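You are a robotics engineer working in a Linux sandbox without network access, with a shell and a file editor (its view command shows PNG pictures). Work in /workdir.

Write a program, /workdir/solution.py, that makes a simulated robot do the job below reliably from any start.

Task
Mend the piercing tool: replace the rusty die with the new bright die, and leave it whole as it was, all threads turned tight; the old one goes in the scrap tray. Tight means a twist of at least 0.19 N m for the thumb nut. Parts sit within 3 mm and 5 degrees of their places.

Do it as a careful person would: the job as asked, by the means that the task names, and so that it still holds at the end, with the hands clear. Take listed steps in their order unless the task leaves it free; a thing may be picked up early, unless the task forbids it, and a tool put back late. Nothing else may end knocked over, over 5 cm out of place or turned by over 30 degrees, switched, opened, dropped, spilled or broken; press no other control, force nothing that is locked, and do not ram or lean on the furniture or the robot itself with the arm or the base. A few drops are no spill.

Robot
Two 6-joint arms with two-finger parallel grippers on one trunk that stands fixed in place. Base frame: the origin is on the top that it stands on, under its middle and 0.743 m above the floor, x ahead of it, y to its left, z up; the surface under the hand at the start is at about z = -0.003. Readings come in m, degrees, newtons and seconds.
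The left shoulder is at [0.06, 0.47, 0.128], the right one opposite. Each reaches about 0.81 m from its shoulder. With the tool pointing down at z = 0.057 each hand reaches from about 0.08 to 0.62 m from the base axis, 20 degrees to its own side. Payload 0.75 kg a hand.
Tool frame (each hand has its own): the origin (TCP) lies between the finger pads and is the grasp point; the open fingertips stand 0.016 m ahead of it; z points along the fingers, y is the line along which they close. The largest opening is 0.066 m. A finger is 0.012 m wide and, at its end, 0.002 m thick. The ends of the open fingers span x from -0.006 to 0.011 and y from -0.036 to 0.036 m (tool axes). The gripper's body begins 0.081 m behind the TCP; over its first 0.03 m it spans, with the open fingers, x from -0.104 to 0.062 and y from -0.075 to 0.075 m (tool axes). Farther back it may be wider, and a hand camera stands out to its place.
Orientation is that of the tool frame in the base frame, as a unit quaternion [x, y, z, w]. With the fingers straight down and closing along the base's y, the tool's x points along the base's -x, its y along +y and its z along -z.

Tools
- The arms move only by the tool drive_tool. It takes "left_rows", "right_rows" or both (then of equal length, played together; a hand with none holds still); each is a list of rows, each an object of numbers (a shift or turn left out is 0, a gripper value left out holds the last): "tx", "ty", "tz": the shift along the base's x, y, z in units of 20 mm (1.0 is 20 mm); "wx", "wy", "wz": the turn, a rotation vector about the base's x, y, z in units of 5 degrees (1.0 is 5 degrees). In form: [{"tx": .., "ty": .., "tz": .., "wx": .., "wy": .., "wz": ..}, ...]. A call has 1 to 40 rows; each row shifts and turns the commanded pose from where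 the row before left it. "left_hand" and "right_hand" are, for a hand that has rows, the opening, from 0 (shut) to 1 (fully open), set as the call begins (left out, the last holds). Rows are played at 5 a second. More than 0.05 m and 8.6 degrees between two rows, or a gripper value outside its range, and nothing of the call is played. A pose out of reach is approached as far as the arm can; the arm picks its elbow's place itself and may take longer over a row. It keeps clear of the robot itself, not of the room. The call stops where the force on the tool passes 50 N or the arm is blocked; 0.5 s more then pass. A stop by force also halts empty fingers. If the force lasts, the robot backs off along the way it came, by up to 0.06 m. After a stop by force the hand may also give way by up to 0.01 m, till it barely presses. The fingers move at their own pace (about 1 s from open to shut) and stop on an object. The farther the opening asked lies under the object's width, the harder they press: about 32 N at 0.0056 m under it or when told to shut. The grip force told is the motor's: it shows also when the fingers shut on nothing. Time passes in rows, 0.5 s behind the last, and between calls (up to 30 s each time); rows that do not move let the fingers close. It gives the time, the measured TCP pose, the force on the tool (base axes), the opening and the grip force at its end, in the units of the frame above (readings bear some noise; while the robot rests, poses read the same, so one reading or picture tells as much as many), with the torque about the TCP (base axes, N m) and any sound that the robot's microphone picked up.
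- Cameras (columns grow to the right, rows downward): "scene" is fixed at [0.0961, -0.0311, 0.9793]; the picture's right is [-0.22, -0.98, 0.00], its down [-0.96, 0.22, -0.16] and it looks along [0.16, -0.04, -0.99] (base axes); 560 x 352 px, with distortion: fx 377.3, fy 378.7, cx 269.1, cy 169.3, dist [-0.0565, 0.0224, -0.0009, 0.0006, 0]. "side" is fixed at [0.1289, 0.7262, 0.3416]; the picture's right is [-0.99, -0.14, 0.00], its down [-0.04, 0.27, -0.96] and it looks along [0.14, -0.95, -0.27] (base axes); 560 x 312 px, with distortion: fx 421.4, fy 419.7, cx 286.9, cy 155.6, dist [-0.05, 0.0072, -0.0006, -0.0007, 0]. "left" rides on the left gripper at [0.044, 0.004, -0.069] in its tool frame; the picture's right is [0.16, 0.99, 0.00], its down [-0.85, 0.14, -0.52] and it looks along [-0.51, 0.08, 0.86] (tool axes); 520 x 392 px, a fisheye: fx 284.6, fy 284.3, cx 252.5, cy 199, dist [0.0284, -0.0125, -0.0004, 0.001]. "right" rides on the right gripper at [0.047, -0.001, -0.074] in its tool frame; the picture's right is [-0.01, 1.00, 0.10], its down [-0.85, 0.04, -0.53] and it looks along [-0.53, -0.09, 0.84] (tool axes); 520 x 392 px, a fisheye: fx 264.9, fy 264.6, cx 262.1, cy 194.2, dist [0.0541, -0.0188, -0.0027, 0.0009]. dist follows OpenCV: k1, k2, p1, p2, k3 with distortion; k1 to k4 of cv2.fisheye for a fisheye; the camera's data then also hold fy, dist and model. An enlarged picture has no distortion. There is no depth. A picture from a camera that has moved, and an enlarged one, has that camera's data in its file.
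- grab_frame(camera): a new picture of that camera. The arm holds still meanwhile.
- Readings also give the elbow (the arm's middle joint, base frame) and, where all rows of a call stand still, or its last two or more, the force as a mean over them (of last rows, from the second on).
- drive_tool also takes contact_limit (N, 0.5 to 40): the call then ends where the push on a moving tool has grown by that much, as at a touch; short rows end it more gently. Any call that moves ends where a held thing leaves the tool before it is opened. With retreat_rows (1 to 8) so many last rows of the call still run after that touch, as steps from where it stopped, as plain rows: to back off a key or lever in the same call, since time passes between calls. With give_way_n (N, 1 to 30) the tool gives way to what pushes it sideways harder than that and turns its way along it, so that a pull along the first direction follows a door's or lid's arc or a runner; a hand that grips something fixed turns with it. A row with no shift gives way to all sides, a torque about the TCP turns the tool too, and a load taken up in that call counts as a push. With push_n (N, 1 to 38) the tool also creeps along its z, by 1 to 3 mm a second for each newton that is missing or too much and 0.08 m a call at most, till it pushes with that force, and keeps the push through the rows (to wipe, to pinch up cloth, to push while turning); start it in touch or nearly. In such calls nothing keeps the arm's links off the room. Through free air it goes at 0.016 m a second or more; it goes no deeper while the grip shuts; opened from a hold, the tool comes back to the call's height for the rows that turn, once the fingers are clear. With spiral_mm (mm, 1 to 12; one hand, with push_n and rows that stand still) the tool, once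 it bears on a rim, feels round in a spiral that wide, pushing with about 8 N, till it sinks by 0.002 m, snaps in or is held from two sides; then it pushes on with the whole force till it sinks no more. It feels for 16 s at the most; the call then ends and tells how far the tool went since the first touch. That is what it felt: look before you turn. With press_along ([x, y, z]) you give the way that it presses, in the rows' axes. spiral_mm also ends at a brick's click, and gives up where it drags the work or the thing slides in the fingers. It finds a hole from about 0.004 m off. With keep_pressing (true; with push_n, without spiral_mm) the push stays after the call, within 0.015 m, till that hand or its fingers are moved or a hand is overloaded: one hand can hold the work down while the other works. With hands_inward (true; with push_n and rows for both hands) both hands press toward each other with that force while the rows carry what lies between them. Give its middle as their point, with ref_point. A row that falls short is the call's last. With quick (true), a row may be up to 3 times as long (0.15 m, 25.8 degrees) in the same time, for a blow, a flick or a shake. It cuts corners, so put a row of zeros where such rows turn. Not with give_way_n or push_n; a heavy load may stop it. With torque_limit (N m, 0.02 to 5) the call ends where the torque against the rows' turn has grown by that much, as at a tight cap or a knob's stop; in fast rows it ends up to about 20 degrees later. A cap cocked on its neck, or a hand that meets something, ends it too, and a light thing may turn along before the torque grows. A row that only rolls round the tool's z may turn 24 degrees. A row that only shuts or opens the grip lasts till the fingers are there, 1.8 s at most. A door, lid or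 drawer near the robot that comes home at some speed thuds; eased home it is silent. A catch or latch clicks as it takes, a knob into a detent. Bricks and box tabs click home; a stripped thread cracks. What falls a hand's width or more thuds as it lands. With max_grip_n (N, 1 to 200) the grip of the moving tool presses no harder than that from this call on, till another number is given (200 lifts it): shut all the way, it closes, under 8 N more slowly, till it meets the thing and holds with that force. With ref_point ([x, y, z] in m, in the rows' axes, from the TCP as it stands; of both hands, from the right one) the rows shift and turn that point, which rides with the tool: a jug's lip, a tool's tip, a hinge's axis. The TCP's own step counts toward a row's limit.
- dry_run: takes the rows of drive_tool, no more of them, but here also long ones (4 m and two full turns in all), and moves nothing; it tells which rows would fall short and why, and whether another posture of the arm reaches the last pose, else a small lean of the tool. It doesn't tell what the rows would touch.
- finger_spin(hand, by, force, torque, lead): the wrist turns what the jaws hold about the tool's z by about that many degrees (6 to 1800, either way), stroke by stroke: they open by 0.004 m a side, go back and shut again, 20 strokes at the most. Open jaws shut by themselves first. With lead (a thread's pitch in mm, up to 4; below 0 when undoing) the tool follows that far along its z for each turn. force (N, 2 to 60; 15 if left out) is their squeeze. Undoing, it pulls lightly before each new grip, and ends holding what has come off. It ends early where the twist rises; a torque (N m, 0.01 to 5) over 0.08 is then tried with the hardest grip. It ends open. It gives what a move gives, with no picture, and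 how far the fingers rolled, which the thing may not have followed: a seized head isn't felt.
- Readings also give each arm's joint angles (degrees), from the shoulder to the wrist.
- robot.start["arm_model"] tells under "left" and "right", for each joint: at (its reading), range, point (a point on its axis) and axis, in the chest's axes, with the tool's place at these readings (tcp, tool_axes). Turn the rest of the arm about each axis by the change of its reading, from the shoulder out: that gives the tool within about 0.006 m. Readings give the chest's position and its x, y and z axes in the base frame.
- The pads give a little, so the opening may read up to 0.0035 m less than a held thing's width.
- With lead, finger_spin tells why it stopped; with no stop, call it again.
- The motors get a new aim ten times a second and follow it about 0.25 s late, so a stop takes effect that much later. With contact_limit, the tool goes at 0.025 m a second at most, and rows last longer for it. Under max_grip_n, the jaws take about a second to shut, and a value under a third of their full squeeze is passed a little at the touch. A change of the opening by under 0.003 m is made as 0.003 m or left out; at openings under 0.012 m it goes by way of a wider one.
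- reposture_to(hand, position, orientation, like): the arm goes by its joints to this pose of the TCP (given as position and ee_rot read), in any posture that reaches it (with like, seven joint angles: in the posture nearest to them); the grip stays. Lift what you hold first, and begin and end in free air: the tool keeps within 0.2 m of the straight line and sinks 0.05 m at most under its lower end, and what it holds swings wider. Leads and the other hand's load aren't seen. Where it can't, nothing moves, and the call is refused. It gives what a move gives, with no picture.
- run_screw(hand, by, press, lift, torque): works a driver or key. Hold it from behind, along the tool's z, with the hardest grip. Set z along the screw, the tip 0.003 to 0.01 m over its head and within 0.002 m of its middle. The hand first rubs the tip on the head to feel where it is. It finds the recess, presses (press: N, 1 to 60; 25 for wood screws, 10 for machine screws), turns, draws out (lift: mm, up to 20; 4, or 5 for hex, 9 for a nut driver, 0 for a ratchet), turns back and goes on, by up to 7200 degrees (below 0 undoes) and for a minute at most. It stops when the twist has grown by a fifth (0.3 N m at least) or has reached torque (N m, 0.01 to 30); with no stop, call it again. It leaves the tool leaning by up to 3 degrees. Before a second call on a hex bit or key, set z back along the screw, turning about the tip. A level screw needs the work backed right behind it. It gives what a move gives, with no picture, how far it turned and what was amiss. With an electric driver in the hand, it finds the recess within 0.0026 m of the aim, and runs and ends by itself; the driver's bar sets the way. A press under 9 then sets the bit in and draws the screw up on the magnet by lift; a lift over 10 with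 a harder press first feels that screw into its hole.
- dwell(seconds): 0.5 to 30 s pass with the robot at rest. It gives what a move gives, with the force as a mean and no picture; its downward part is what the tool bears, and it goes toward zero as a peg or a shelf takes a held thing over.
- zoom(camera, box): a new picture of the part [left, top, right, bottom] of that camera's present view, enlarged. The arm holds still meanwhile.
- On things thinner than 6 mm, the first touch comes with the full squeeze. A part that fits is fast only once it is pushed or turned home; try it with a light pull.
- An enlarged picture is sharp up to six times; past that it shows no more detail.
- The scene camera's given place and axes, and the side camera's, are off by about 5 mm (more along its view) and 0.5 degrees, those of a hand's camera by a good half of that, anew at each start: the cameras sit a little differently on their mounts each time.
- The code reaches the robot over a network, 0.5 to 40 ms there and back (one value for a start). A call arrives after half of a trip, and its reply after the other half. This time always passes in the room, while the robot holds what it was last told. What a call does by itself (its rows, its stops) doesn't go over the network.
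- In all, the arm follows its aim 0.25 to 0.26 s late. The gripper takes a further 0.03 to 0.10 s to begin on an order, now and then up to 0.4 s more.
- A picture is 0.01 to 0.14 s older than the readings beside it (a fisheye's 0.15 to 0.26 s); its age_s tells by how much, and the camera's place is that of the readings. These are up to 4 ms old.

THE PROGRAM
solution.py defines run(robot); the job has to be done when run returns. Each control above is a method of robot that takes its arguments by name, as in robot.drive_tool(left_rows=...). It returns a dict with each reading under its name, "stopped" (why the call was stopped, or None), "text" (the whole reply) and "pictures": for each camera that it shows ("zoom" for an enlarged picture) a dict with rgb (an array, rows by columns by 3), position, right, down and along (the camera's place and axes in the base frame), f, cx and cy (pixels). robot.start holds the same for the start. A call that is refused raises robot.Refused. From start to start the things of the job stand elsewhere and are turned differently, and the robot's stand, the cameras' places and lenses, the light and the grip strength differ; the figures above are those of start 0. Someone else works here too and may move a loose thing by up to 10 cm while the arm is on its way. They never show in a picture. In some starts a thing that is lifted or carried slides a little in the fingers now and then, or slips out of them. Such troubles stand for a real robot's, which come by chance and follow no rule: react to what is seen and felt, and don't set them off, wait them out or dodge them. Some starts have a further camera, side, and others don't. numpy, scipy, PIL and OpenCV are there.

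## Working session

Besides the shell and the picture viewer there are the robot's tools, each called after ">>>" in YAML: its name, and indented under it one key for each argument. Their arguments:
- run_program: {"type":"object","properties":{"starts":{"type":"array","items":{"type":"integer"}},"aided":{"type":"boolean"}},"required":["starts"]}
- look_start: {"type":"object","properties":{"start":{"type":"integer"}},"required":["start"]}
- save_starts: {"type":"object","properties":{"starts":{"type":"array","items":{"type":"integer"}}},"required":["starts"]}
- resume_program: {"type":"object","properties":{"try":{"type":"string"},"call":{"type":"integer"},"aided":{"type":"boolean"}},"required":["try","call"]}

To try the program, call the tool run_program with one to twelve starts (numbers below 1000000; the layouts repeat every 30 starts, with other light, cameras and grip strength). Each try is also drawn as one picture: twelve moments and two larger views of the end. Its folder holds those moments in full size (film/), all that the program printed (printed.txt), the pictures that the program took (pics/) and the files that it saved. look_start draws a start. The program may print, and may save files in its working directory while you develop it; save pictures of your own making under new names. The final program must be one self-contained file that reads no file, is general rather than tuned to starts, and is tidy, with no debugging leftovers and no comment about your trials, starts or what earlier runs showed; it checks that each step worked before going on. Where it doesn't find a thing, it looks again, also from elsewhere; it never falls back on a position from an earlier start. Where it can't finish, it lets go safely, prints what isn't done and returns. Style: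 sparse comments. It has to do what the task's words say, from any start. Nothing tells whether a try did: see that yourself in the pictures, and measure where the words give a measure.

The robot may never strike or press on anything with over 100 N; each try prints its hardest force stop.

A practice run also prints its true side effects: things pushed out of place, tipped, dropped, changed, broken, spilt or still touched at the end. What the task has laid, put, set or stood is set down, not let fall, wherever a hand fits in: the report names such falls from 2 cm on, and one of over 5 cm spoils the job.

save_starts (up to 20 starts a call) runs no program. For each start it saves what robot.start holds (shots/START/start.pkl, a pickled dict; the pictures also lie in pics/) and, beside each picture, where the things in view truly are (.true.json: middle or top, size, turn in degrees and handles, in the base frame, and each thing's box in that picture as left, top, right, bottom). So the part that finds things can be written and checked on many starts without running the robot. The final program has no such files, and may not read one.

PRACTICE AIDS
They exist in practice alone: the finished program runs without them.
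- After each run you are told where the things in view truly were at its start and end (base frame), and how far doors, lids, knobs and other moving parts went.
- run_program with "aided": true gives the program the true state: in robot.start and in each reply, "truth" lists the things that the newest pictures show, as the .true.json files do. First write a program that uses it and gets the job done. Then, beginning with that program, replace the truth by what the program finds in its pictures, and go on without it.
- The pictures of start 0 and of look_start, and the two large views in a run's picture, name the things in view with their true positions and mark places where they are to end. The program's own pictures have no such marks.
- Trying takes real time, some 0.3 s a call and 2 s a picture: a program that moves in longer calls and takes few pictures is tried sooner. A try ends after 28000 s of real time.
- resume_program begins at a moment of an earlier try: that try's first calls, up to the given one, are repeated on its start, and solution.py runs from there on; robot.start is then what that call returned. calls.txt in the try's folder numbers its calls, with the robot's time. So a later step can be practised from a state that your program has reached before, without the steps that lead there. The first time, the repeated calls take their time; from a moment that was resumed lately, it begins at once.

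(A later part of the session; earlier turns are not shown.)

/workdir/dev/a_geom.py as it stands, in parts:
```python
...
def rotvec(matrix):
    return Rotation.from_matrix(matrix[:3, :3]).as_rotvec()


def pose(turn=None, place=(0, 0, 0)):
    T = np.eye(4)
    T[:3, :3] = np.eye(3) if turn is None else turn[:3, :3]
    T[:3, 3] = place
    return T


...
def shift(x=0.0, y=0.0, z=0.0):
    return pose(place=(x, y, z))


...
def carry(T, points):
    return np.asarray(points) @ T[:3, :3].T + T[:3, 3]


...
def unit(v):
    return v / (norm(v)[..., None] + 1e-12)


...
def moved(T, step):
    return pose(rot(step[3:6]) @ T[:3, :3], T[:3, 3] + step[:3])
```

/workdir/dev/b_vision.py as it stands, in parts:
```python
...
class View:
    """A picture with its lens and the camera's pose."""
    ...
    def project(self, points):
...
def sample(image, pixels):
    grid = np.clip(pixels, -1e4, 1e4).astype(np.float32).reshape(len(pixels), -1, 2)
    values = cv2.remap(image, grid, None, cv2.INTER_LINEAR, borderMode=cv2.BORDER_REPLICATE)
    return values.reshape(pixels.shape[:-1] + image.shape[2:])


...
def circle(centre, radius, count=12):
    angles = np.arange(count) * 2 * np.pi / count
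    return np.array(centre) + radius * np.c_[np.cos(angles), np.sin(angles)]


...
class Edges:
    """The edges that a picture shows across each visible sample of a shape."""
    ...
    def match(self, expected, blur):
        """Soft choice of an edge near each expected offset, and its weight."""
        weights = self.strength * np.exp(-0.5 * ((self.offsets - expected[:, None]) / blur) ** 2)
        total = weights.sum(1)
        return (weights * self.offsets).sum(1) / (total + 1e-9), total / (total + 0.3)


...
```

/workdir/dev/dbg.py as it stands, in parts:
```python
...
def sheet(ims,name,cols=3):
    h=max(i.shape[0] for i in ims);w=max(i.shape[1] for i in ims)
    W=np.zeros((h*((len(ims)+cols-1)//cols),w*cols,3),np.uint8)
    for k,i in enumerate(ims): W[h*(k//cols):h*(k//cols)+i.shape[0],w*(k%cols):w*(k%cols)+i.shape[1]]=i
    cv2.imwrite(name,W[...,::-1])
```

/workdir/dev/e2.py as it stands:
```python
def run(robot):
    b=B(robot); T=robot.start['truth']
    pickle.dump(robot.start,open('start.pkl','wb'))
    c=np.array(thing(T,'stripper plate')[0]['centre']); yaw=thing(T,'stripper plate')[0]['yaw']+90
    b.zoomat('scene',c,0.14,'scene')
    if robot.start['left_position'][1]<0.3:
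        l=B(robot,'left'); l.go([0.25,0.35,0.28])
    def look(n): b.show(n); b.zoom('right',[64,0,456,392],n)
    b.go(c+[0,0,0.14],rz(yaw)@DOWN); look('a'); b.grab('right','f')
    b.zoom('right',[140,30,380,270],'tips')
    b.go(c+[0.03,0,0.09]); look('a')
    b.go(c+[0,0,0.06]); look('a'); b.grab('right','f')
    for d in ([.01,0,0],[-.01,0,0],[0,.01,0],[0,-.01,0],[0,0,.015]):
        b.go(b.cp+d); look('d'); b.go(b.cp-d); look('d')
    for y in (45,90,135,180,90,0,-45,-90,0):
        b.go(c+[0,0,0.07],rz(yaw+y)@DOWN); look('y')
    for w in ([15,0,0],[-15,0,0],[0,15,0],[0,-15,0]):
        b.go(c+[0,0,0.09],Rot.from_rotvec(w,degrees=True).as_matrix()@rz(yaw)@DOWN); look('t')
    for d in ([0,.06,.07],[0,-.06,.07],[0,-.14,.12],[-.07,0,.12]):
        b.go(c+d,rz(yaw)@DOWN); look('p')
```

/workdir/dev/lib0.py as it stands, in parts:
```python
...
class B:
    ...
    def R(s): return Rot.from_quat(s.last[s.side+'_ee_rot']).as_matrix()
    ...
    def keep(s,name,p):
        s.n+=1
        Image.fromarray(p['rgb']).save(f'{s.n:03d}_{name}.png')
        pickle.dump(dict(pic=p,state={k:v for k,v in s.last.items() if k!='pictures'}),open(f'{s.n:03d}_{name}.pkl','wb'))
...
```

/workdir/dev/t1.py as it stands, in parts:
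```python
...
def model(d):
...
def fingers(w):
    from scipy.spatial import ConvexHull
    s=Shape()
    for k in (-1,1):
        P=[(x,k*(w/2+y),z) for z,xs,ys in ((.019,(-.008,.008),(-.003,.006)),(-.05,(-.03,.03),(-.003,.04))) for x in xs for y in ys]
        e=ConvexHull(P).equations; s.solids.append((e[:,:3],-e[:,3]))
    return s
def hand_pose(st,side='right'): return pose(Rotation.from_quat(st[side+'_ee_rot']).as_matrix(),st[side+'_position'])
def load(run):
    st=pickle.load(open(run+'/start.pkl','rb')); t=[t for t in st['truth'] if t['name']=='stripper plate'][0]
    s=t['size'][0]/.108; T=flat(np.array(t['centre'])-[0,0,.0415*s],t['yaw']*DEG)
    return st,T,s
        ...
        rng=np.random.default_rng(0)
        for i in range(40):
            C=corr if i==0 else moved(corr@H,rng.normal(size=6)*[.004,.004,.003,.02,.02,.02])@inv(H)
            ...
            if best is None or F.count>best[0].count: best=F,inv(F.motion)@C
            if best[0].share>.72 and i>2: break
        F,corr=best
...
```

View /tmp/o_start7.png

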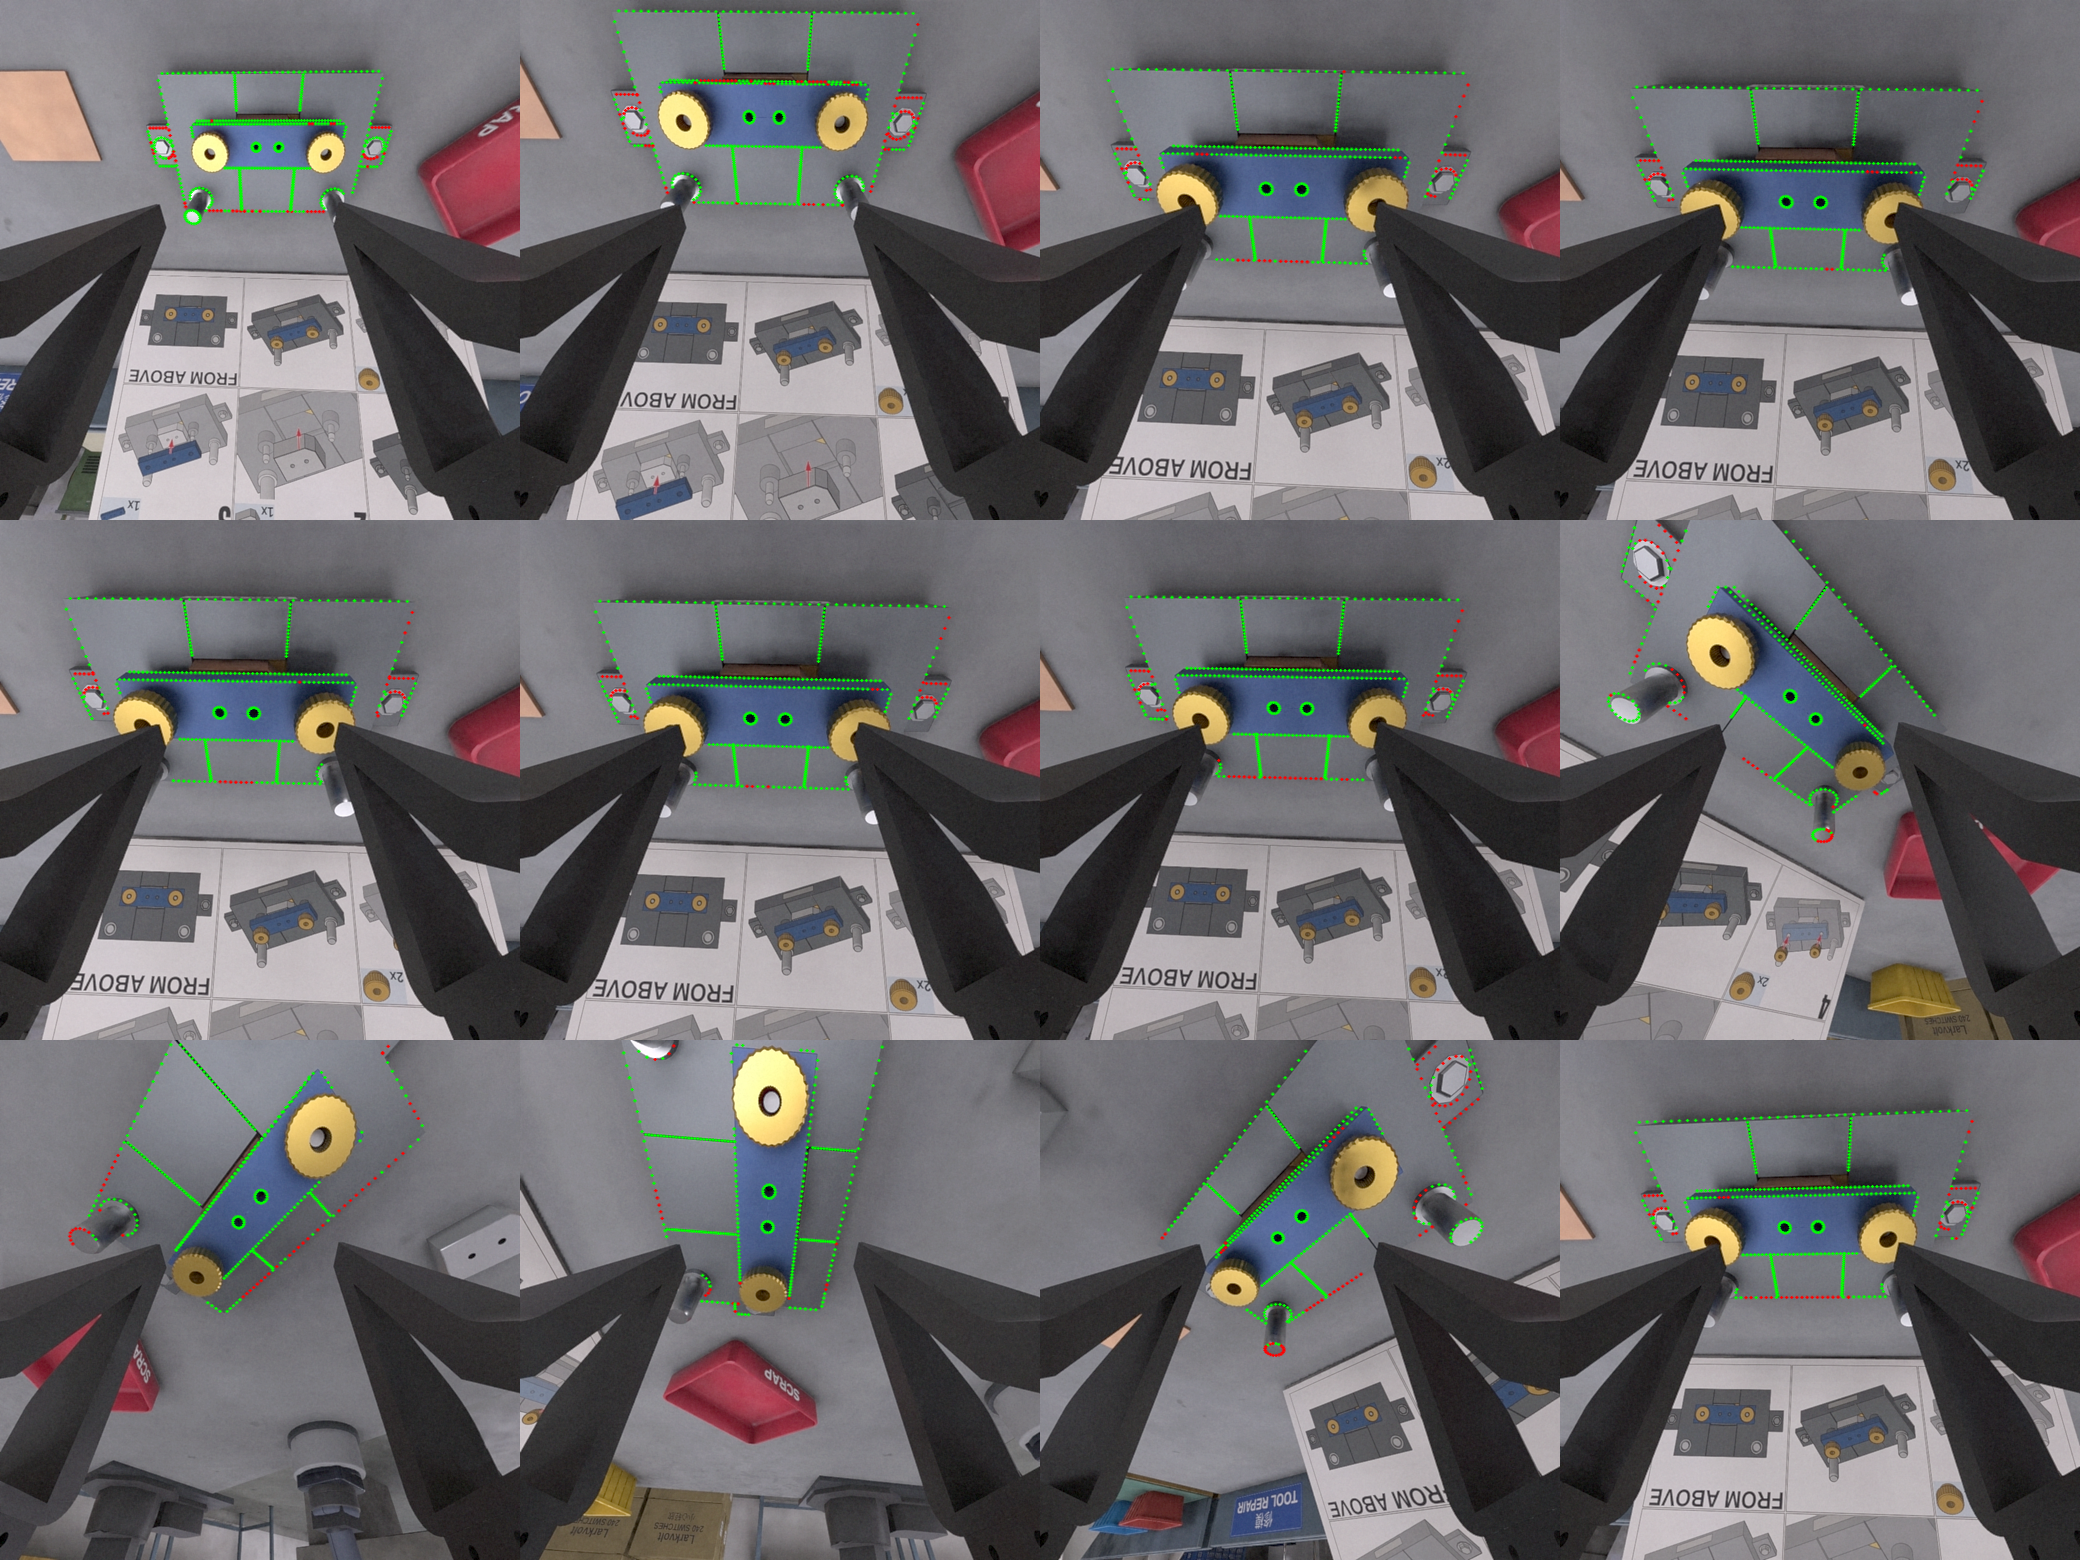

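```bash
cd /workdir; cat > dev/ba.py <<'E'
def bundle(model,D,items,T,s,fixed=(),blurs=(4,3,3,2,2,1.5,1,1,1),prior=3.0):
    """items: list of dict(view, H); view.pose updated in place"""
    D=dict(D); keys=[k for k in D if k not in fixed]; D0=dict(D)
    for blur in blurs:
        M=model(D).at(T,s*MM); dM=[(model({**D,k:D[k]+.01}).at(T,s*MM).points-M.points)/.01 for k in keys]
        A=np.eye(len(keys))/prior**2; g=-np.array([D[k]-D0[k] for k in keys])/prior**2; keep=[]
        for it in items:
            v=it['view']; E=Edges(v,M+v.cover,10); f,w=E.match(np.zeros(len(E.index)),blur)
            def dp(dP): return np.sum((v.project(E.points+dP*1e-2)-E.pixels)*E.normals,1)/1e-2
            c=it['H'][:3,3]
            Jd=np.column_stack([dp(d[E.index]) for d in dM])
            Jp=np.column_stack([dp(e*MM) for e in np.eye(3)]+[dp(np.cross(e*DEG,E.points-c)) for e in np.eye(3)])
            P=np.linalg.inv((Jp.T*w)@Jp+np.eye(6)*.01); X=(Jd.T*w)@Jp
            A+=(Jd.T*w)@Jd-X@P@X.T; g+=(Jd.T*w)@f-X@P@((Jp.T*w)@f); keep.append((it,P,X,(Jp.T*w)@f)); it['share']=np.mean(w>.4); it['rms']=np.sqrt(np.sum(w*f*f)/w.sum())
        dx=np.linalg.solve(A,g)
        for k,d in zip(keys,dx): D[k]+=d
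        for it,P,X,gp in keep:
            x=P@(gp-X.T@dx)*([MM]*3+[DEG]*3); C=inv(moved(it['H'],x)@inv(it['H']))
            it['H']=C@it['H']; it['view'].pose=C@it['view'].pose; it['view'].cover=it['view'].cover.at(C)
    return D
class Chain:
    def __init__(s,start,side='right'):
        m=start['arm_model'][side]; s.use=[0,1,3,4,5,6]; c=np.array(start['chest position'])
        s.q0=np.array(m['at'])[s.use]*DEG; s.pts=np.array(m['point'])[s.use]+c; s.ax=unit(np.array(m['axis'])[s.use])
        s.T0=pose(rot(rotvec(np.array(m['tool_axes']).T)),np.array(m['tcp'])+c)
    def fk(s,q):
        T=np.eye(4); ax=[];pt=[]
        for a,p,d in zip(s.ax,s.pts,q-s.q0):
            ax.append(T[:3,:3]@a); pt.append(carry(T,p)); R=rot(a*d); T=T@pose(R,p-R@p)
        T=T@s.T0; ax=np.array(ax)
        return T,np.vstack([np.cross(ax,T[:3,3]-np.array(pt)).T,ax.T])
    def ik(s,T,q):
        q=q.copy()
        for i in range(8):
            F,J=s.fk(q); q+=np.linalg.solve(J,gap(T,F))
        return q
E
cat > dev/t2.py <<'E'
exec(open('/workdir/dev/t1.py').read().split("if __name__")[0]); exec(open('/workdir/dev/ba.py').read())
out=pickle.load(open('/tmp/corr.pkl','rb')); res={}; allit={}
for run in sorted(set(o[0] for o in out)):
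    st,T,s=load(run); items=[]
    for r,f,corr in out:
        if r!=run: continue
        d=pickle.load(open(f,'rb')); v=View(d['pic']); H=hand_pose(d['state']); v.pose=corr@v.pose; v.cover=fingers(.066).at(corr@H)
        if Fit(v,model(D).at(T,s*MM),corr@H,[.001]*6,5).share>.7: items.append(dict(view=v,H=corr@H,read=H,st=d['state'],f=f))
    res[run]=bundle(model,{**D,'ey0':-7,'ey1':25,'wy':9},items,T,s,fixed=('px',))
    ch=Chain(st); print(run)
    for it in items:
        q=ch.ik(it['read'],np.array(it['st']['right_joint angles'])[ch.use]*DEG)
        if run[-1] in '07': print(it['f'][-9:-4],'%.2f %.2f'%(it['share'],it['rms']),q/DEG,(ch.ik(it['H'],q)-q)/DEG)
    allit[run]=[{k:v for k,v in it.items() if k!='view'}|{'cam':it['view'].pose} for it in items]
pickle.dump(allit,open('/tmp/items.pkl','wb'))
print('; '.join(k+str(np.array([r[k] for r in res.values()])) for k in D))
E
time python3 dev/t2.py
```

```text
/workdir/runs/005_start0
002_a 0.97 0.38 [56.96 12.95 82.6  -0.32 84.39 60.85] [-0.18 -1.24 -0.16  1.08  0.83  0.1 ]
_tips 0.90 0.47 [56.96 12.95 82.6  -0.32 84.39 60.85] [-0.07 -0.29 -0.35  1.19 -0.04  0.27]
005_a 0.97 0.33 [54.24 18.12 84.49 -0.16 76.87 58.37] [ 0.62 -1.26 -0.24  0.94  0.7   0.94]
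006_a 0.89 0.56 [56.92 17.87 92.7  -0.29 70.21 60.88] [-0.61  0.11 -1.76  1.43  1.48 -0.34]
008_d 0.92 0.49 [56.55 17.86 92.09 -0.28 70.56 60.62] [ 0.78 -0.48  0.38  0.57 -0.46  1.14]
009_d 0.88 0.52 [56.92 17.73 92.68 -0.23 70.26 60.97] [ 0.03 -0.29 -0.44  0.65 -0.08  0.62]
010_d 0.96 0.43 [58.13 16.93 93.93 -0.22 69.83 62.07] [ 0.15 -0.4  -0.1   0.37 -0.38  0.88]
011_d 0.93 0.43 [57.81 17.   93.14 -0.31 70.22 61.89] [ 0.84 -0.64  0.57  0.43 -0.64  1.25]
012_d 0.94 0.44 [57.85 18.63 90.41 -0.35 71.17 61.82] [ 0.4  -1.14  0.86  0.62 -0.71  0.9 ]
013_d 0.96 0.45 [57.77 18.17 92.09 -0.22 70.42 61.7 ] [ 0.52 -0.3  -0.39  0.49 -0.25  1.05]
014_d 0.96 0.43 [56.94 16.4  94.62 -0.29 69.75 61.13] [ 0.98 -0.1  -0.62  0.41 -0.21  1.36]
015_d 0.92 0.49 [57.01 16.68 93.32 -0.29 70.11 61.2 ] [ 0.36 -0.79  0.66  0.54 -0.37  0.89]
016_d 0.95 0.45 [57.1  16.76 91.62 -0.25 72.55 61.15] [ 0.45 -0.45  0.3   0.54 -0.73  0.95]
017_d 0.90 0.47 [57.15 16.91 92.18 -0.36 70.44 61.36] [ 0.32 -0.53 -0.55  0.77  0.73  0.76]
018_y 0.93 0.47 [57.13 16.96 91.79  0.64 72.29 16.18] [-0.21 -0.91  0.56  1.66 -0.5   1.65]
019_y 0.96 0.32 [ 57.01  16.86  91.38   1.09  73.19 -29.06] [-0.21 -1.54  1.51  1.43 -1.13  2.07]
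020_y 0.91 0.39 [ 56.92  17.34  90.24   1.01  74.21 -74.13] [-0.66 -1.46  1.42  1.69 -0.83  1.38]
021_y 0.93 0.33 [  56.94   17.53   89.78    0.05   74.99 -118.53] [-1.   -0.54  0.1   1.85  0.32 -0.61]
022_y 0.95 0.40 [ 56.88  17.57  90.72   1.16  73.02 -30.19] [-0.23 -1.53  1.54  1.4  -1.17 -1.69]
023_y 0.92 0.45 [57.02 17.17 91.49 -0.13 72.08 60.8 ] [ 0.39 -0.46 -0.09  0.61 -0.3  -1.19]
024_y 0.96 0.39 [ 57.42  17.19  91.44  -1.01  72.73 106.62] [-0.17  0.11 -0.91  1.3   0.49 -1.86]
025_y 0.97 0.32 [ 57.42  17.12  90.93  -1.1   73.72 151.35] [-0.36  0.13 -0.91  1.1   0.42 -2.01]
026_y 0.95 0.45 [57.56 17.13 91.51 -0.49 72.02 62.03] [ 0.46 -0.57  0.08  0.55 -0.39  2.56]
027_t 0.94 0.44 [ 53.54   8.86 100.59   9.72  59.62  53.52] [ 0.63  0.59 -1.54 -0.65  1.89  1.63]
028_t 0.96 0.39 [60.56 23.96 77.22 -7.28 92.03 64.81] [-0.08 -1.84  1.85  1.79 -2.92  0.26]
029_t 0.98 0.36 [52.06 22.44 80.67 11.07 87.09 54.63] [ 1.21 -0.11 -0.79 -1.47  0.43  1.8 ]
030_t 0.94 0.46 [ 63.2   11.73  96.56 -14.17  66.22  71.86] [-0.03  0.02 -0.93  2.33  0.85  0.09]
031_p 0.95 0.40 [61.8  25.62 77.12 -0.54 77.39 65.89] [ 0.61 -2.44  2.84 -1.09 -2.23  1.29]
032_p 0.96 0.51 [ 52.33   8.48 103.16  -0.15  68.83  56.35] [ 0.46  1.17 -2.3   1.52  0.89  0.47]
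033_p 0.95 0.43 [ 43.71  -5.62 109.72  -0.05  75.85  47.58] [ 0.59  0.72 -0.45  1.28 -0.89  0.49]
034_p 0.96 0.39 [65.46  7.13 94.8  -0.26 78.22 69.25] [-0.28 -1.51  1.4   0.55 -0.94  0.28]
/workdir/runs/005_start12
/workdir/runs/005_start4
/workdir/runs/005_start7
002_a 0.96 0.25 [47.18  9.96 87.84 -0.21 82.81 42.23] [ 0.68 -1.66  1.91 -1.38 -1.54 -0.02]
_tips 0.96 0.25 [47.18  9.96 87.84 -0.21 82.81 42.23] [ 1.63 -0.79  1.46 -1.4  -2.66  0.55]
005_a 0.92 0.34 [44.77 15.84 88.1  -0.46 75.92 39.91] [ 2.15 -1.72  1.16 -1.41 -1.26  0.89]
006_a 0.90 0.23 [47.16 14.98 97.09 -0.41 69.03 42.22] [ 0.96 -0.04 -0.45 -1.45 -1.35  0.08]
008_d 0.94 0.24 [46.82 14.94 96.6  -0.41 69.07 41.88] [ 1.86 -0.41  1.77 -1.41 -2.89  0.72]
009_d 0.92 0.26 [47.13 14.93 97.17 -0.49 68.75 42.35] [ 1.26 -0.41  0.82 -1.47 -2.63  0.28]
010_d 0.98 0.23 [48.17 13.86 98.88 -0.39 68.2  43.35] [ 1.14  0.04  0.62 -1.4  -2.56  0.22]
011_d 0.97 0.19 [47.82 13.84 98.25 -0.4  68.53 43.  ] [ 1.91 -0.42  1.87 -1.42 -2.98  0.73]
012_d 0.96 0.23 [48.17 15.1  96.36 -0.39 69.15 43.46] [ 1.19 -1.03  2.09 -1.37 -2.98  0.1 ]
013_d 0.96 0.22 [47.87 15.11 97.13 -0.48 68.78 43.08] [ 1.83 -0.34  0.71 -1.4  -2.59  0.63]
014_d 0.96 0.23 [46.95 13.72 99.02 -0.41 68.19 42.03] [ 2.    0.1   0.61 -1.44 -2.64  0.8 ]
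015_d 0.97 0.21 [47.15 13.7  98.29 -0.4  68.46 42.33] [ 1.35 -0.54  1.92 -1.43 -2.95  0.25]
016_d 0.93 0.23 [47.18 13.81 96.53 -0.48 71.   42.49] [ 1.58 -0.46  1.92 -1.46 -3.66  0.51]
017_d 0.93 0.23 [47.17 13.82 97.18 -0.4  68.8  42.46] [ 1.57 -0.38  0.53 -1.45 -1.59  0.49]
018_y 0.94 0.23 [47.22 13.8  97.08  0.13 70.37 -2.41] [ 1.55 -0.49  1.57 -1.6  -2.91  3.67]
019_y 0.94 0.28 [ 47.21  13.85  96.79   0.57  70.78 -47.73] [ 1.33 -0.52  1.44 -1.46 -2.93  3.11]
020_y 0.86 0.29 [ 47.09  13.85  96.21   0.62  71.69 -92.66] [ 1.5  -0.49  1.49 -1.61 -3.17  3.09]
021_y 0.96 0.26 [  47.08   14.19   95.47    0.39   72.34 -137.56] [ 1.36 -0.29  0.99 -1.29 -2.64  2.53]
022_y 0.95 0.23 [ 47.11  14.24  96.07   0.8   70.77 -48.8 ] [ 1.37 -0.45  1.26 -1.46 -2.7  -2.36]
023_y 0.94 0.23 [47.28 14.21 96.27 -0.32 70.37 41.96] [ 1.54 -0.39  1.19 -1.51 -2.56 -1.76]
024_y 0.88 0.22 [47.49 14.25 96.23 -0.98 71.   87.56] [ 1.51 -0.41  1.19 -1.34 -2.92 -1.49]
025_y 0.96 0.22 [ 47.5   14.23  95.94  -0.69  71.76 132.1 ] [ 1.57 -0.28  1.02 -1.64 -2.82 -1.64]
026_y 0.93 0.25 [47.54 14.19 96.38 -0.31 70.29 42.79] [ 1.56 -0.43  1.31 -1.46 -2.8   2.83]
027_t 0.93 0.26 [ 42.27   7.03 103.35  11.83  60.98  32.64] [ 3.11  0.91 -0.31 -4.64 -0.93  2.59]
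028_t 0.93 0.24 [51.62 19.37 85.05 -9.08 87.73 47.71] [ 0.5  -2.33  3.68  0.69 -6.   -0.36]
029_t 0.92 0.31 [42.7  19.9  84.5   9.41 87.23 36.62] [ 2.76 -0.63  1.36 -3.88 -2.64  1.47]
030_t 0.95 0.25 [ 53.04   7.73 102.56 -13.72  62.36  53.63] [ 1.24 -0.02  0.37 -0.41 -1.62 -0.02]
031_p 0.95 0.25 [53.03 21.27 85.01 -0.77 74.16 48.04] [ 1.54 -2.31  3.81 -2.95 -4.51  0.68]
033_p 0.96 0.19 [ 30.45  -4.76 110.03  -0.24  75.04  25.54] [ 2.95  0.29  1.12 -1.61 -3.38  1.66]
034_p 0.99 0.23 [ 55.33   2.49 101.51  -0.32  76.5   50.32] [ 0.1  -1.22  2.02 -1.25 -2.69 -0.75]
bx[79.13 79.21 79.15 79.25]; by0[-41.86 -42.   -41.92 -41.97]; by1[65.05 65.07 65.02 65.17]; bz[22.2  22.42 22.4  22.41]; gx[24.09 24.11 24.1  24.12]; px[54 54 54 54]; py[15.09 14.86 14.84 14.84]; pz0[36.35 35.45 35.43 35.43]; pz1[46.16 46.51 46.55 46.64]; hx[8.38 8.38 8.38 8.38]; hr[2.41 2.47 2.56 2.54]; Px[61.31 61.39 61.38 61.45]; Py[50.24 50.19 50.15 50.23]; Pz[61.19 61.42 61.48 61.4 ]; Pr[6.1  6.13 6.04 6.09]; cz[27.69 28.06 28.04 27.98]; cr[10.22 10.3  10.2  10.27]; ex[103.2  103.42 103.63 103.95]; ey0[-6.96 -7.03 -6.97 -7.06]; ey1[25.26 25.3  25.26 25.26]; ez[6.46 6.71 6.63 6.8 ]; wx[92.91 92.99 93.   93.1 ]; wy[9.27 9.27 9.27 9.25]; wr[8.21 8.24 8.19 8.23]; wz[7.96 7.99 8.05 7.89]; pk[17.6 17.6 17.6 17.6]
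real	0m12.114s
user	0m12.041s
sys	0m0.160s
```

```bash
cd /workdir; cat >> dev/lib0.py <<'E'
_log=open('log.txt','a',buffering=1)
import builtins
def print(*a,**k): builtins.print(*a,**k,file=_log)
E
sed -i "s/def look(n): b.show(n);/def look(n): b.drive([{}]); b.show(n);/" dev/e2.py; cat dev/lib0.py dev/e2.py > solution.py; rm -rf runs/005_*/*.pkl.x
```

```text
(no output)
```

>>> run_program:
  starts: [0,12,7]
  aided: true

```text
start 0: the program ran to its end; ended at 72 s after 95 calls; force stops 0; side effects: none; picture: runs/006_start0/film.png
truly, at the start (base frame, m): bright die middle [0.409, -0.205, 0.006], turned 168.0 degrees; stripper plate middle [0.293, -0.108, 0.039], turned -94.0 degrees; thumb nut middle [0.297, -0.068, 0.052], turned -94.0 degrees; thumb nut middle [0.29, -0.147, 0.054], turned 5.0 degrees; rusty die middle [0.293, -0.108, 0.024], turned -94.0 degrees; scrap tray top [0.233, 0.076, 0.001], turned -131.0 degrees; scrap tray middle [0.233, 0.076, 0.012], turned -131.0 degrees; tool leaflet middle [0.607, -0.159, 0.138], turned -101.0 degrees
truly, at the end (base frame, m): bright die middle [0.409, -0.205, 0.006], turned 168.0 degrees; stripper plate middle [0.293, -0.108, 0.039], turned -94.0 degrees; thumb nut middle [0.297, -0.068, 0.052], turned -94.0 degrees; thumb nut middle [0.29, -0.147, 0.054], turned 5.0 degrees; rusty die middle [0.293, -0.108, 0.024], turned -94.0 degrees; scrap tray top [0.233, 0.076, 0.001], turned -131.0 degrees; scrap tray middle [0.233, 0.076, 0.012], turned -131.0 degrees; tool leaflet middle [0.607, -0.159, 0.138], turned -101.0 degrees

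start 12: the program ran to its end; ended at 70 s after 95 calls; force stops 0; side effects: none; picture: runs/006_start12/film.png
truly, at the start (base frame, m): bright die middle [0.013, -0.187, 0.007], turned -64.0 degrees; stripper plate middle [0.217, -0.074, 0.041], turned -88.0 degrees; thumb nut middle [0.215, -0.032, 0.057], turned -173.0 degrees; thumb nut middle [0.218, -0.116, 0.055], turned -88.0 degrees; rusty die middle [0.217, -0.074, 0.025], turned -88.0 degrees; scrap tray top [0.215, 0.169, 0.001], turned -67.0 degrees; scrap tray middle [0.215, 0.169, 0.011], turned -67.0 degrees; tool leaflet middle [0.57, -0.145, 0.134], turned -87.0 degrees
truly, at the end (base frame, m): bright die middle [0.013, -0.187, 0.007], turned -64.0 degrees; stripper plate middle [0.217, -0.074, 0.041], turned -88.0 degrees; thumb nut middle [0.215, -0.032, 0.057], turned -173.0 degrees; thumb nut middle [0.218, -0.116, 0.055], turned -88.0 degrees; rusty die middle [0.217, -0.074, 0.025], turned -88.0 degrees; scrap tray top [0.215, 0.169, 0.001], turned -67.0 degrees; scrap tray middle [0.215, 0.169, 0.011], turned -67.0 degrees; tool leaflet middle [0.57, -0.145, 0.134], turned -87.0 degrees; die bench bin middle [0.535, 0.525, 0.026], turned -26.0 degrees

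start 7: the program ran to its end; ended at 72 s after 95 calls; force stops 0; side effects: none; picture: runs/006_start7/film.png
truly, at the start (base frame, m): bright die middle [0.207, -0.262, 0.002], turned 86.0 degrees; stripper plate middle [0.339, -0.168, 0.036], turned -85.0 degrees; thumb nut middle [0.336, -0.126, 0.05], turned -85.0 degrees; thumb nut middle [0.343, -0.21, 0.05], turned -85.0 degrees; rusty die middle [0.339, -0.168, 0.02], turned -85.0 degrees; scrap tray top [0.339, 0.073, -0.004], turned -43.0 degrees; scrap tray middle [0.339, 0.073, 0.008], turned -43.0 degrees; tool leaflet middle [0.605, -0.105, 0.128], turned -86.0 degrees
truly, at the end (base frame, m): bright die middle [0.207, -0.262, 0.002], turned 86.0 degrees; stripper plate middle [0.339, -0.168, 0.036], turned -85.0 degrees; thumb nut middle [0.336, -0.126, 0.05], turned -85.0 degrees; thumb nut middle [0.343, -0.21, 0.05], turned -85.0 degrees; rusty die middle [0.339, -0.168, 0.02], turned -85.0 degrees; scrap tray top [0.339, 0.073, -0.004], turned -43.0 degrees; scrap tray middle [0.339, 0.073, 0.008], turned -43.0 degrees; tool leaflet middle [0.605, -0.105, 0.128], turned -86.0 degrees
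```

```bash
cd /workdir; python3 - <<'E'
import re
s=open('dev/t1.py').read()
s=re.sub(r"D=dict\(.*\)\n","D=dict(bx=79.2,by0=-42,by1=65.1,bz=22.4,gx=24.1,px=54,py=14.85,pz0=35.45,pz1=46.55,hx=8.38,hr=2.5,Px=61.4,Py=50.2,Pz=61.4,Pr=6.1,cz=28,cr=10.25,ex=103.6,ey0=-7,ey1=25.3,ez=6.7,wx=93,wy=9.27,wr=8.2,wz=8)\n",s,1)
s=s.replace('005_','006_').replace('.0415','.041').replace('share>.72','share>.9').replace('range(40)','range(80)')
open('dev/t1.py','w').write(s)
E
python3 dev/t1.py | grep start0 | cut -c13-; python3 dev/t2.py | awk '/start12/{p=1} /start7/{p=0} !p'
```

```text
/002_a.pkl 0.95 465 [-2.94  3.62  4.68  1.11  0.34 -0.5 ]
4_tips.pkl 0.98 458 [-3.79  3.46  4.76  1.12  0.14 -0.5 ]
/005_a.pkl 0.98 445 [-2.76  3.82  4.54  1.02  0.37 -0.57]
/006_a.pkl 0.95 363 [-4.02  3.92  4.59  0.92  0.07 -0.7 ]
/008_d.pkl 0.93 368 [-3.75  3.82  4.44  0.92  0.06 -0.7 ]
/009_d.pkl 0.95 363 [-3.77  3.73  4.65  0.92  0.07 -0.69]
/010_d.pkl 0.95 344 [-3.99  3.84  4.71  1.    0.02 -0.7 ]
/011_d.pkl 0.94 355 [-3.9   3.85  4.64  0.93  0.11 -0.72]
/012_d.pkl 0.96 375 [-3.82  3.75  4.46  1.03  0.08 -0.7 ]
/013_d.pkl 0.96 356 [-3.73  3.93  4.53  0.96 -0.   -0.72]
/014_d.pkl 0.94 359 [-3.82  3.88  4.82  0.96  0.02 -0.71]
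/015_d.pkl 0.95 369 [-3.9   3.89  4.5   0.9   0.12 -0.72]
/016_d.pkl 0.95 372 [-3.65  3.88  4.57  0.9   0.21 -0.69]
/017_d.pkl 0.95 379 [-3.84  4.    4.77  0.85  0.08 -0.69]
/018_y.pkl 0.89 388 [-4.84  1.8   4.66  1.41  0.09 -0.69]
/019_y.pkl 0.97 384 [-4.05 -0.8   4.45  1.74  0.53 -0.64]
/020_y.pkl 0.87 362 [-2.2  -2.03  4.75  1.6   0.79 -0.63]
/021_y.pkl 0.91 428 [ 0.17 -1.34  4.65  1.32  1.11 -0.64]
/022_y.pkl 0.97 364 [-4.08 -0.9   4.63  1.71  0.47 -0.64]
/023_y.pkl 0.95 380 [-3.74  3.85  4.32  0.89  0.15 -0.68]
/024_y.pkl 0.92 400 [-1.58  3.99  4.52  0.97  0.31 -0.61]
/025_y.pkl 0.96 389 [ 0.53  2.83  4.25  0.92  0.67 -0.64]
/026_y.pkl 0.95 374 [-3.62  3.87  4.54  0.95  0.12 -0.7 ]
/027_t.pkl 0.90 392 [-3.16  2.82  6.15  0.96  0.11 -0.89]
/028_t.pkl 0.96 428 [-4.1   4.07  3.29  1.15  0.05 -0.36]
/029_t.pkl 0.97 353 [-2.19  3.44  5.45  1.07  0.41 -0.63]
/030_t.pkl 0.92 409 [-4.8   3.83  4.13  1.08  0.25 -0.59]
/031_p.pkl 0.95 336 [-4.17  3.26  5.37  1.33  0.3  -0.59]
/032_p.pkl 0.93 345 [-3.39  3.55  4.    1.04 -0.06 -0.72]
/033_p.pkl 0.95 329 [-0.53  2.99  3.49  1.3   0.57 -0.34]
/034_p.pkl 0.94 359 [-4.02  2.85  5.16  1.13  0.44 -0.55]
/workdir/runs/006_start0
002_a 0.96 0.42 [56.92 13.07 82.57 -0.22 84.37 60.92] [ 0.18 -0.11 -0.39  0.88 -0.11  0.62]
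_tips 0.94 0.36 [56.92 13.07 82.57 -0.22 84.37 60.92] [ 0.37 -0.56  0.24  0.69 -0.61  0.79]
005_a 0.96 0.38 [54.07 17.83 84.89 -0.22 76.86 58.09] [ 0.16 -0.39  0.06  0.93 -0.42  0.53]
006_a 0.95 0.33 [57.11 17.64 93.17 -0.23 69.87 61.04] [ 0.49 -0.53  0.21  0.57 -0.51  0.99]
008_d 0.91 0.42 [56.62 17.65 92.1  -0.29 70.34 60.69] [ 0.46 -0.49  0.21  0.53 -0.55  0.98]
009_d 0.95 0.32 [57.1  17.66 92.93 -0.23 70.08 61.15] [ 0.44 -0.55  0.23  0.57 -0.53  0.92]
010_d 0.94 0.32 [58.36 16.91 94.07 -0.27 69.8  62.31] [ 0.55 -0.58  0.28  0.45 -0.64  1.09]
011_d 0.94 0.29 [57.8  16.93 93.26 -0.31 70.17 61.76] [ 0.43 -0.56  0.26  0.63 -0.59  0.9 ]
012_d 0.96 0.32 [57.86 18.18 90.99 -0.35 71.03 61.95] [ 0.43 -0.56  0.29  0.6  -0.65  0.94]
013_d 0.95 0.28 [57.83 17.93 92.4  -0.28 70.45 61.79] [ 0.5  -0.53  0.23  0.48 -0.61  1.04]
014_d 0.93 0.32 [56.9  16.17 95.02 -0.23 69.48 61.07] [ 0.51 -0.62  0.3   0.51 -0.64  1.01]
015_d 0.94 0.33 [57.08 16.41 93.62 -0.35 70.17 61.18] [ 0.47 -0.47  0.14  0.58 -0.45  0.99]
016_d 0.94 0.32 [57.09 16.45 92.19 -0.27 72.55 61.26] [ 0.4  -0.45  0.12  0.66 -0.44  0.86]
017_d 0.94 0.35 [57.04 16.4  92.72 -0.19 70.37 61.19] [ 0.47 -0.48  0.12  0.57 -0.44  0.96]
018_y 0.88 0.48 [57.09 16.5  92.01  0.59 72.27 16.11] [ 0.04 -1.04  0.95  1.25 -0.99  0.25]
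019_y 0.96 0.32 [ 56.96  16.7   91.26   1.28  73.31 -29.33] [-0.27 -1.44  1.61  1.49 -1.35 -0.15]
020_y 0.87 0.39 [ 56.96  17.11  90.56   0.74  74.31 -73.75] [-0.59 -1.4   1.5   1.55 -1.12 -0.46]
021_y 0.90 0.31 [  56.92   17.44   90.05    0.23   74.51 -118.83] [-0.89 -0.65  0.39  1.7  -0.2  -0.75]
022_y 0.96 0.33 [ 56.9   17.46  90.71   1.13  73.02 -30.16] [-0.2  -1.43  1.57  1.37 -1.28  0.  ]
023_y 0.94 0.35 [56.9  17.1  91.53 -0.06 72.01 60.9 ] [ 0.45 -0.49  0.23  0.59 -0.57  0.93]
024_y 0.92 0.39 [ 57.36  17.15  91.47  -0.86  72.53 106.15] [ 0.04  0.04 -0.63  0.9   0.12  0.39]
025_y 0.96 0.31 [ 57.45  17.07  90.79  -1.19  73.59 151.65] [-0.37 -0.02 -0.5   1.13  0.01 -0.07]
026_y 0.94 0.32 [57.48 17.14 91.52 -0.55 72.1  61.97] [ 0.39 -0.55  0.27  0.66 -0.64  0.85]
027_t 0.92 0.45 [ 53.34   8.58 100.81   9.71  59.39  53.32] [ 0.4  -0.71  0.26  0.47 -0.51  1.08]
028_t 0.96 0.33 [60.51 24.01 77.29 -7.42 91.96 65.01] [ 0.45 -0.43  0.21  0.67 -0.69  0.78]
029_t 0.98 0.32 [52.21 22.32 80.88 11.33 86.84 54.82] [ 0.06 -0.39 -0.07  1.03 -0.25  0.42]
030_t 0.92 0.33 [ 63.21  11.89  96.5  -14.71  66.09  72.21] [ 0.6  -0.54  0.26  0.47 -0.53  1.16]
031_p 0.93 0.32 [61.62 26.04 76.97 -0.43 77.17 65.58] [ 0.35 -0.71  0.45  0.74 -0.78  0.75]
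032_p 0.94 0.45 [ 52.6    8.57 103.79  -0.17  67.94  56.63] [ 0.48 -0.57  0.33  0.53 -0.67  1.02]
033_p 0.97 0.46 [ 44.08  -5.58 110.27   0.03  75.18  48.04] [-0.68  0.13 -0.36  1.66 -0.15 -0.9 ]
034_p 0.95 0.24 [65.76  7.38 94.95 -0.28 77.56 69.56] [ 0.47 -0.59  0.22  0.6  -0.6   0.9 ]
/workdir/runs/006_start7
002_a 0.96 0.23 [47.32 10.12 87.73 -0.38 82.75 42.4 ] [ 1.68 -0.63  1.26 -1.54 -2.5   0.62]
_tips 0.96 0.25 [47.32 10.12 87.73 -0.38 82.75 42.4 ] [ 1.6  -0.72  1.4  -1.45 -2.61  0.52]
005_a 0.96 0.33 [44.61 15.79 88.34 -0.37 75.66 39.61] [ 1.46 -0.41  1.09 -1.35 -2.4   0.35]
006_a 0.95 0.24 [47.12 14.85 97.48 -0.41 68.6  42.19] [ 1.54 -0.48  1.29 -1.4  -2.69  0.46]
008_d 0.92 0.25 [46.63 14.86 96.55 -0.41 69.03 41.58] [ 1.53 -0.43  1.21 -1.41 -2.66  0.46]
009_d 0.96 0.24 [47.16 14.81 97.35 -0.4  68.61 42.22] [ 1.58 -0.39  1.15 -1.39 -2.61  0.49]
010_d 0.97 0.21 [48.21 13.75 99.15 -0.48 67.96 43.31] [ 1.59 -0.39  1.17 -1.42 -2.69  0.5 ]
011_d 0.96 0.23 [47.62 13.84 98.35 -0.31 68.34 42.66] [ 1.55 -0.4   1.15 -1.44 -2.66  0.47]
012_d 0.94 0.23 [48.   15.02 96.35 -0.39 69.08 43.17] [ 1.57 -0.42  1.17 -1.39 -2.65  0.46]
013_d 0.96 0.24 [47.74 14.97 97.46 -0.4  68.5  42.8 ] [ 1.54 -0.42  1.2  -1.43 -2.68  0.47]
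014_d 0.97 0.20 [46.79 13.68 99.31 -0.41 67.94 41.86] [ 1.58 -0.46  1.18 -1.39 -2.65  0.49]
015_d 0.95 0.21 [47.14 13.67 98.43 -0.4  68.35 42.2 ] [ 1.58 -0.43  1.18 -1.44 -2.64  0.49]
016_d 0.93 0.24 [47.2  13.66 96.71 -0.49 70.97 42.28] [ 1.58 -0.48  1.19 -1.43 -2.59  0.5 ]
017_d 0.92 0.26 [47.16 13.69 97.47 -0.4  68.63 42.22] [ 1.56 -0.36  1.11 -1.38 -2.58  0.46]
018_y 0.93 0.22 [47.16 13.73 96.95  0.19 70.41 -2.74] [ 1.51 -0.59  1.35 -1.51 -2.68  0.45]
019_y 0.95 0.22 [ 47.2   13.68  96.49   0.81  70.9  -48.21] [ 1.33 -0.51  1.27 -1.45 -2.63  0.24]
020_y 0.87 0.34 [ 47.07  13.8   96.02   0.71  71.72 -92.96] [ 1.47 -0.54  1.34 -1.76 -2.86  0.57]
021_y 0.94 0.26 [  47.04   14.05   95.73    0.31   72.3  -137.57] [ 1.33 -0.33  1.   -1.57 -2.69  0.29]
022_y 0.95 0.25 [ 47.03  14.16  96.     0.93  70.8  -48.59] [ 1.31 -0.48  1.25 -1.41 -2.64  0.16]
023_y 0.93 0.24 [47.26 14.13 96.26 -0.4  70.38 42.2 ] [ 1.53 -0.39  1.1  -1.38 -2.52  0.45]
024_y 0.89 0.23 [47.43 14.15 96.24 -0.89 70.86 87.67] [ 1.61 -0.4   1.13 -1.43 -2.77  0.5 ]
025_y 0.96 0.26 [ 47.49  14.16  95.96  -0.8   71.7  132.77] [ 1.6  -0.31  0.98 -1.53 -2.74  0.56]
026_y 0.92 0.23 [47.57 14.01 96.55 -0.48 70.3  42.99] [ 1.58 -0.44  1.21 -1.42 -2.67  0.48]
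027_t 0.94 0.25 [ 42.39   7.07 103.36  11.99  61.1   32.46] [ 1.81 -0.45  0.94 -1.84 -2.54  0.76]
028_t 0.92 0.25 [51.73 19.72 84.6  -9.57 88.15 48.07] [ 1.5  -0.6   1.45 -1.28 -2.68  0.57]
029_t 0.92 0.37 [42.81 20.   84.26  9.55 87.39 36.39] [ 1.44 -0.6   1.39 -1.18 -2.66  0.22]
030_t 0.96 0.24 [ 53.09   7.79 102.56 -13.74  62.53  53.34] [ 1.58 -0.28  0.85 -1.53 -2.31  0.63]
031_p 0.95 0.31 [52.85 21.76 84.12 -0.48 74.94 47.89] [ 1.43 -0.55  1.37 -1.14 -2.87  0.27]
032_p 0.94 0.27 [ 41.2    6.79 106.3   -0.32  67.65  36.23] [ 1.56 -0.54  1.21 -1.46 -2.52  0.48]
033_p 0.97 0.21 [ 30.48  -4.63 109.87  -0.18  75.17  25.45] [ 1.57 -0.79  1.15 -1.59 -2.14  0.51]
034_p 0.99 0.24 [ 55.28   2.46 101.45  -0.32  76.59  50.39] [ 1.69 -0.31  0.78 -1.28 -2.31  0.58]
bx[79.17 79.25 79.22]; by0[-41.96 -42.   -41.97]; by1[65.1  65.12 65.1 ]; bz[20.77 22.38 22.47]; gx[24.1  24.11 24.11]; px[54 54 54]; py[14.9  14.87 14.85]; pz0[34.06 35.48 35.42]; pz1[44.84 46.52 46.63]; hx[8.37 8.38 8.37]; hr[2.43 2.46 2.53]; Px[61.36 61.39 61.42]; Py[50.17 50.2  50.18]; Pz[59.79 61.46 61.43]; Pr[6.11 6.12 6.08]; cz[26.34 28.1  28.05]; cr[10.22 10.3  10.26]; ex[103.31 103.47 103.96]; ey0[-6.98 -7.   -7.08]; ey1[25.34 25.34 25.25]; ez[4.91 6.65 6.72]; wx[89.91 93.04 93.11]; wy[8.37 9.3  9.26]; wr[7.05 8.24 8.24]; wz[17.9   7.95  7.82]<stdin>:3: DeprecationWarning: 'count' is passed as positional argument
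```

```bash
cd /workdir; cat > dev/t3.py <<'E'
exec(open('/workdir/dev/t1.py').read().split("if __name__")[0])
items=pickle.load(open('/tmp/items.pkl','rb')); ims=[]
for run,its in items.items():
    A=[];b=[]
    for it in its:
        if it['f'].endswith('_y.pkl'):
            A.append(np.c_[np.eye(3),it['H'][:3,:2]]); b.append(it['H'][:3,3]-it['read'][:3,3])
    x,res,*_=np.linalg.lstsq(np.vstack(A),np.concatenate(b),rcond=None); print(run,'shift',x[:3]/MM,'mount err',x[3:]/MM,np.sqrt(res/len(A)/3)/MM)
    d=pickle.load(open(run+'/004_tips.pkl','rb')); v=View(d['pic']); H=hand_pose(d['state']); v.pose=shift(-x[3],-x[4],0)@inv(H)@v.pose
    print(v.eye/MM,v.focal,v.centre); w=d['state']['right_gripper_width']
    for k in (-1,1):
        X,Z=np.meshgrid(np.arange(-20,30,.1),np.arange(-25,25,.1)); P=np.stack([X*MM,np.full_like(X,k*w/2),Z*MM],-1)
        im=np.clip(sample(v.tone,v.project(P))*22-40,0,255).astype(np.uint8)
        for g in range(0,500,50): im[g,::4]=(255,255,0); im[::4,g]=(255,255,0)
        cv2.circle(im,(200,250),3,(255,0,0),-1); ims.append(im)
sheet(ims[::2]+ims[1::2],'/tmp/m.png',3)
E
python3 dev/t3.py
```

```text
/workdir/runs/006_start0 shift [-1.75  1.07  2.83] mount err [2.02 2.27] [0.19]
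[ 43.62  -4.73 -74.28] [473.2 473.2] [265.  364.4]
/workdir/runs/006_start12 shift [ 7.99 -8.26 -3.63] mount err [1.62 4.14] [0.15]
[ 50.36  -1.81 -69.62] [530.7 530.7] [232.5 352.9]
/workdir/runs/006_start7 shift [-1.68  6.5  -2.59] mount err [1.21 0.36] [0.15]
[ 44.28   5.31 -71.16] [512.6 512.6] [254.9 375.9]
```

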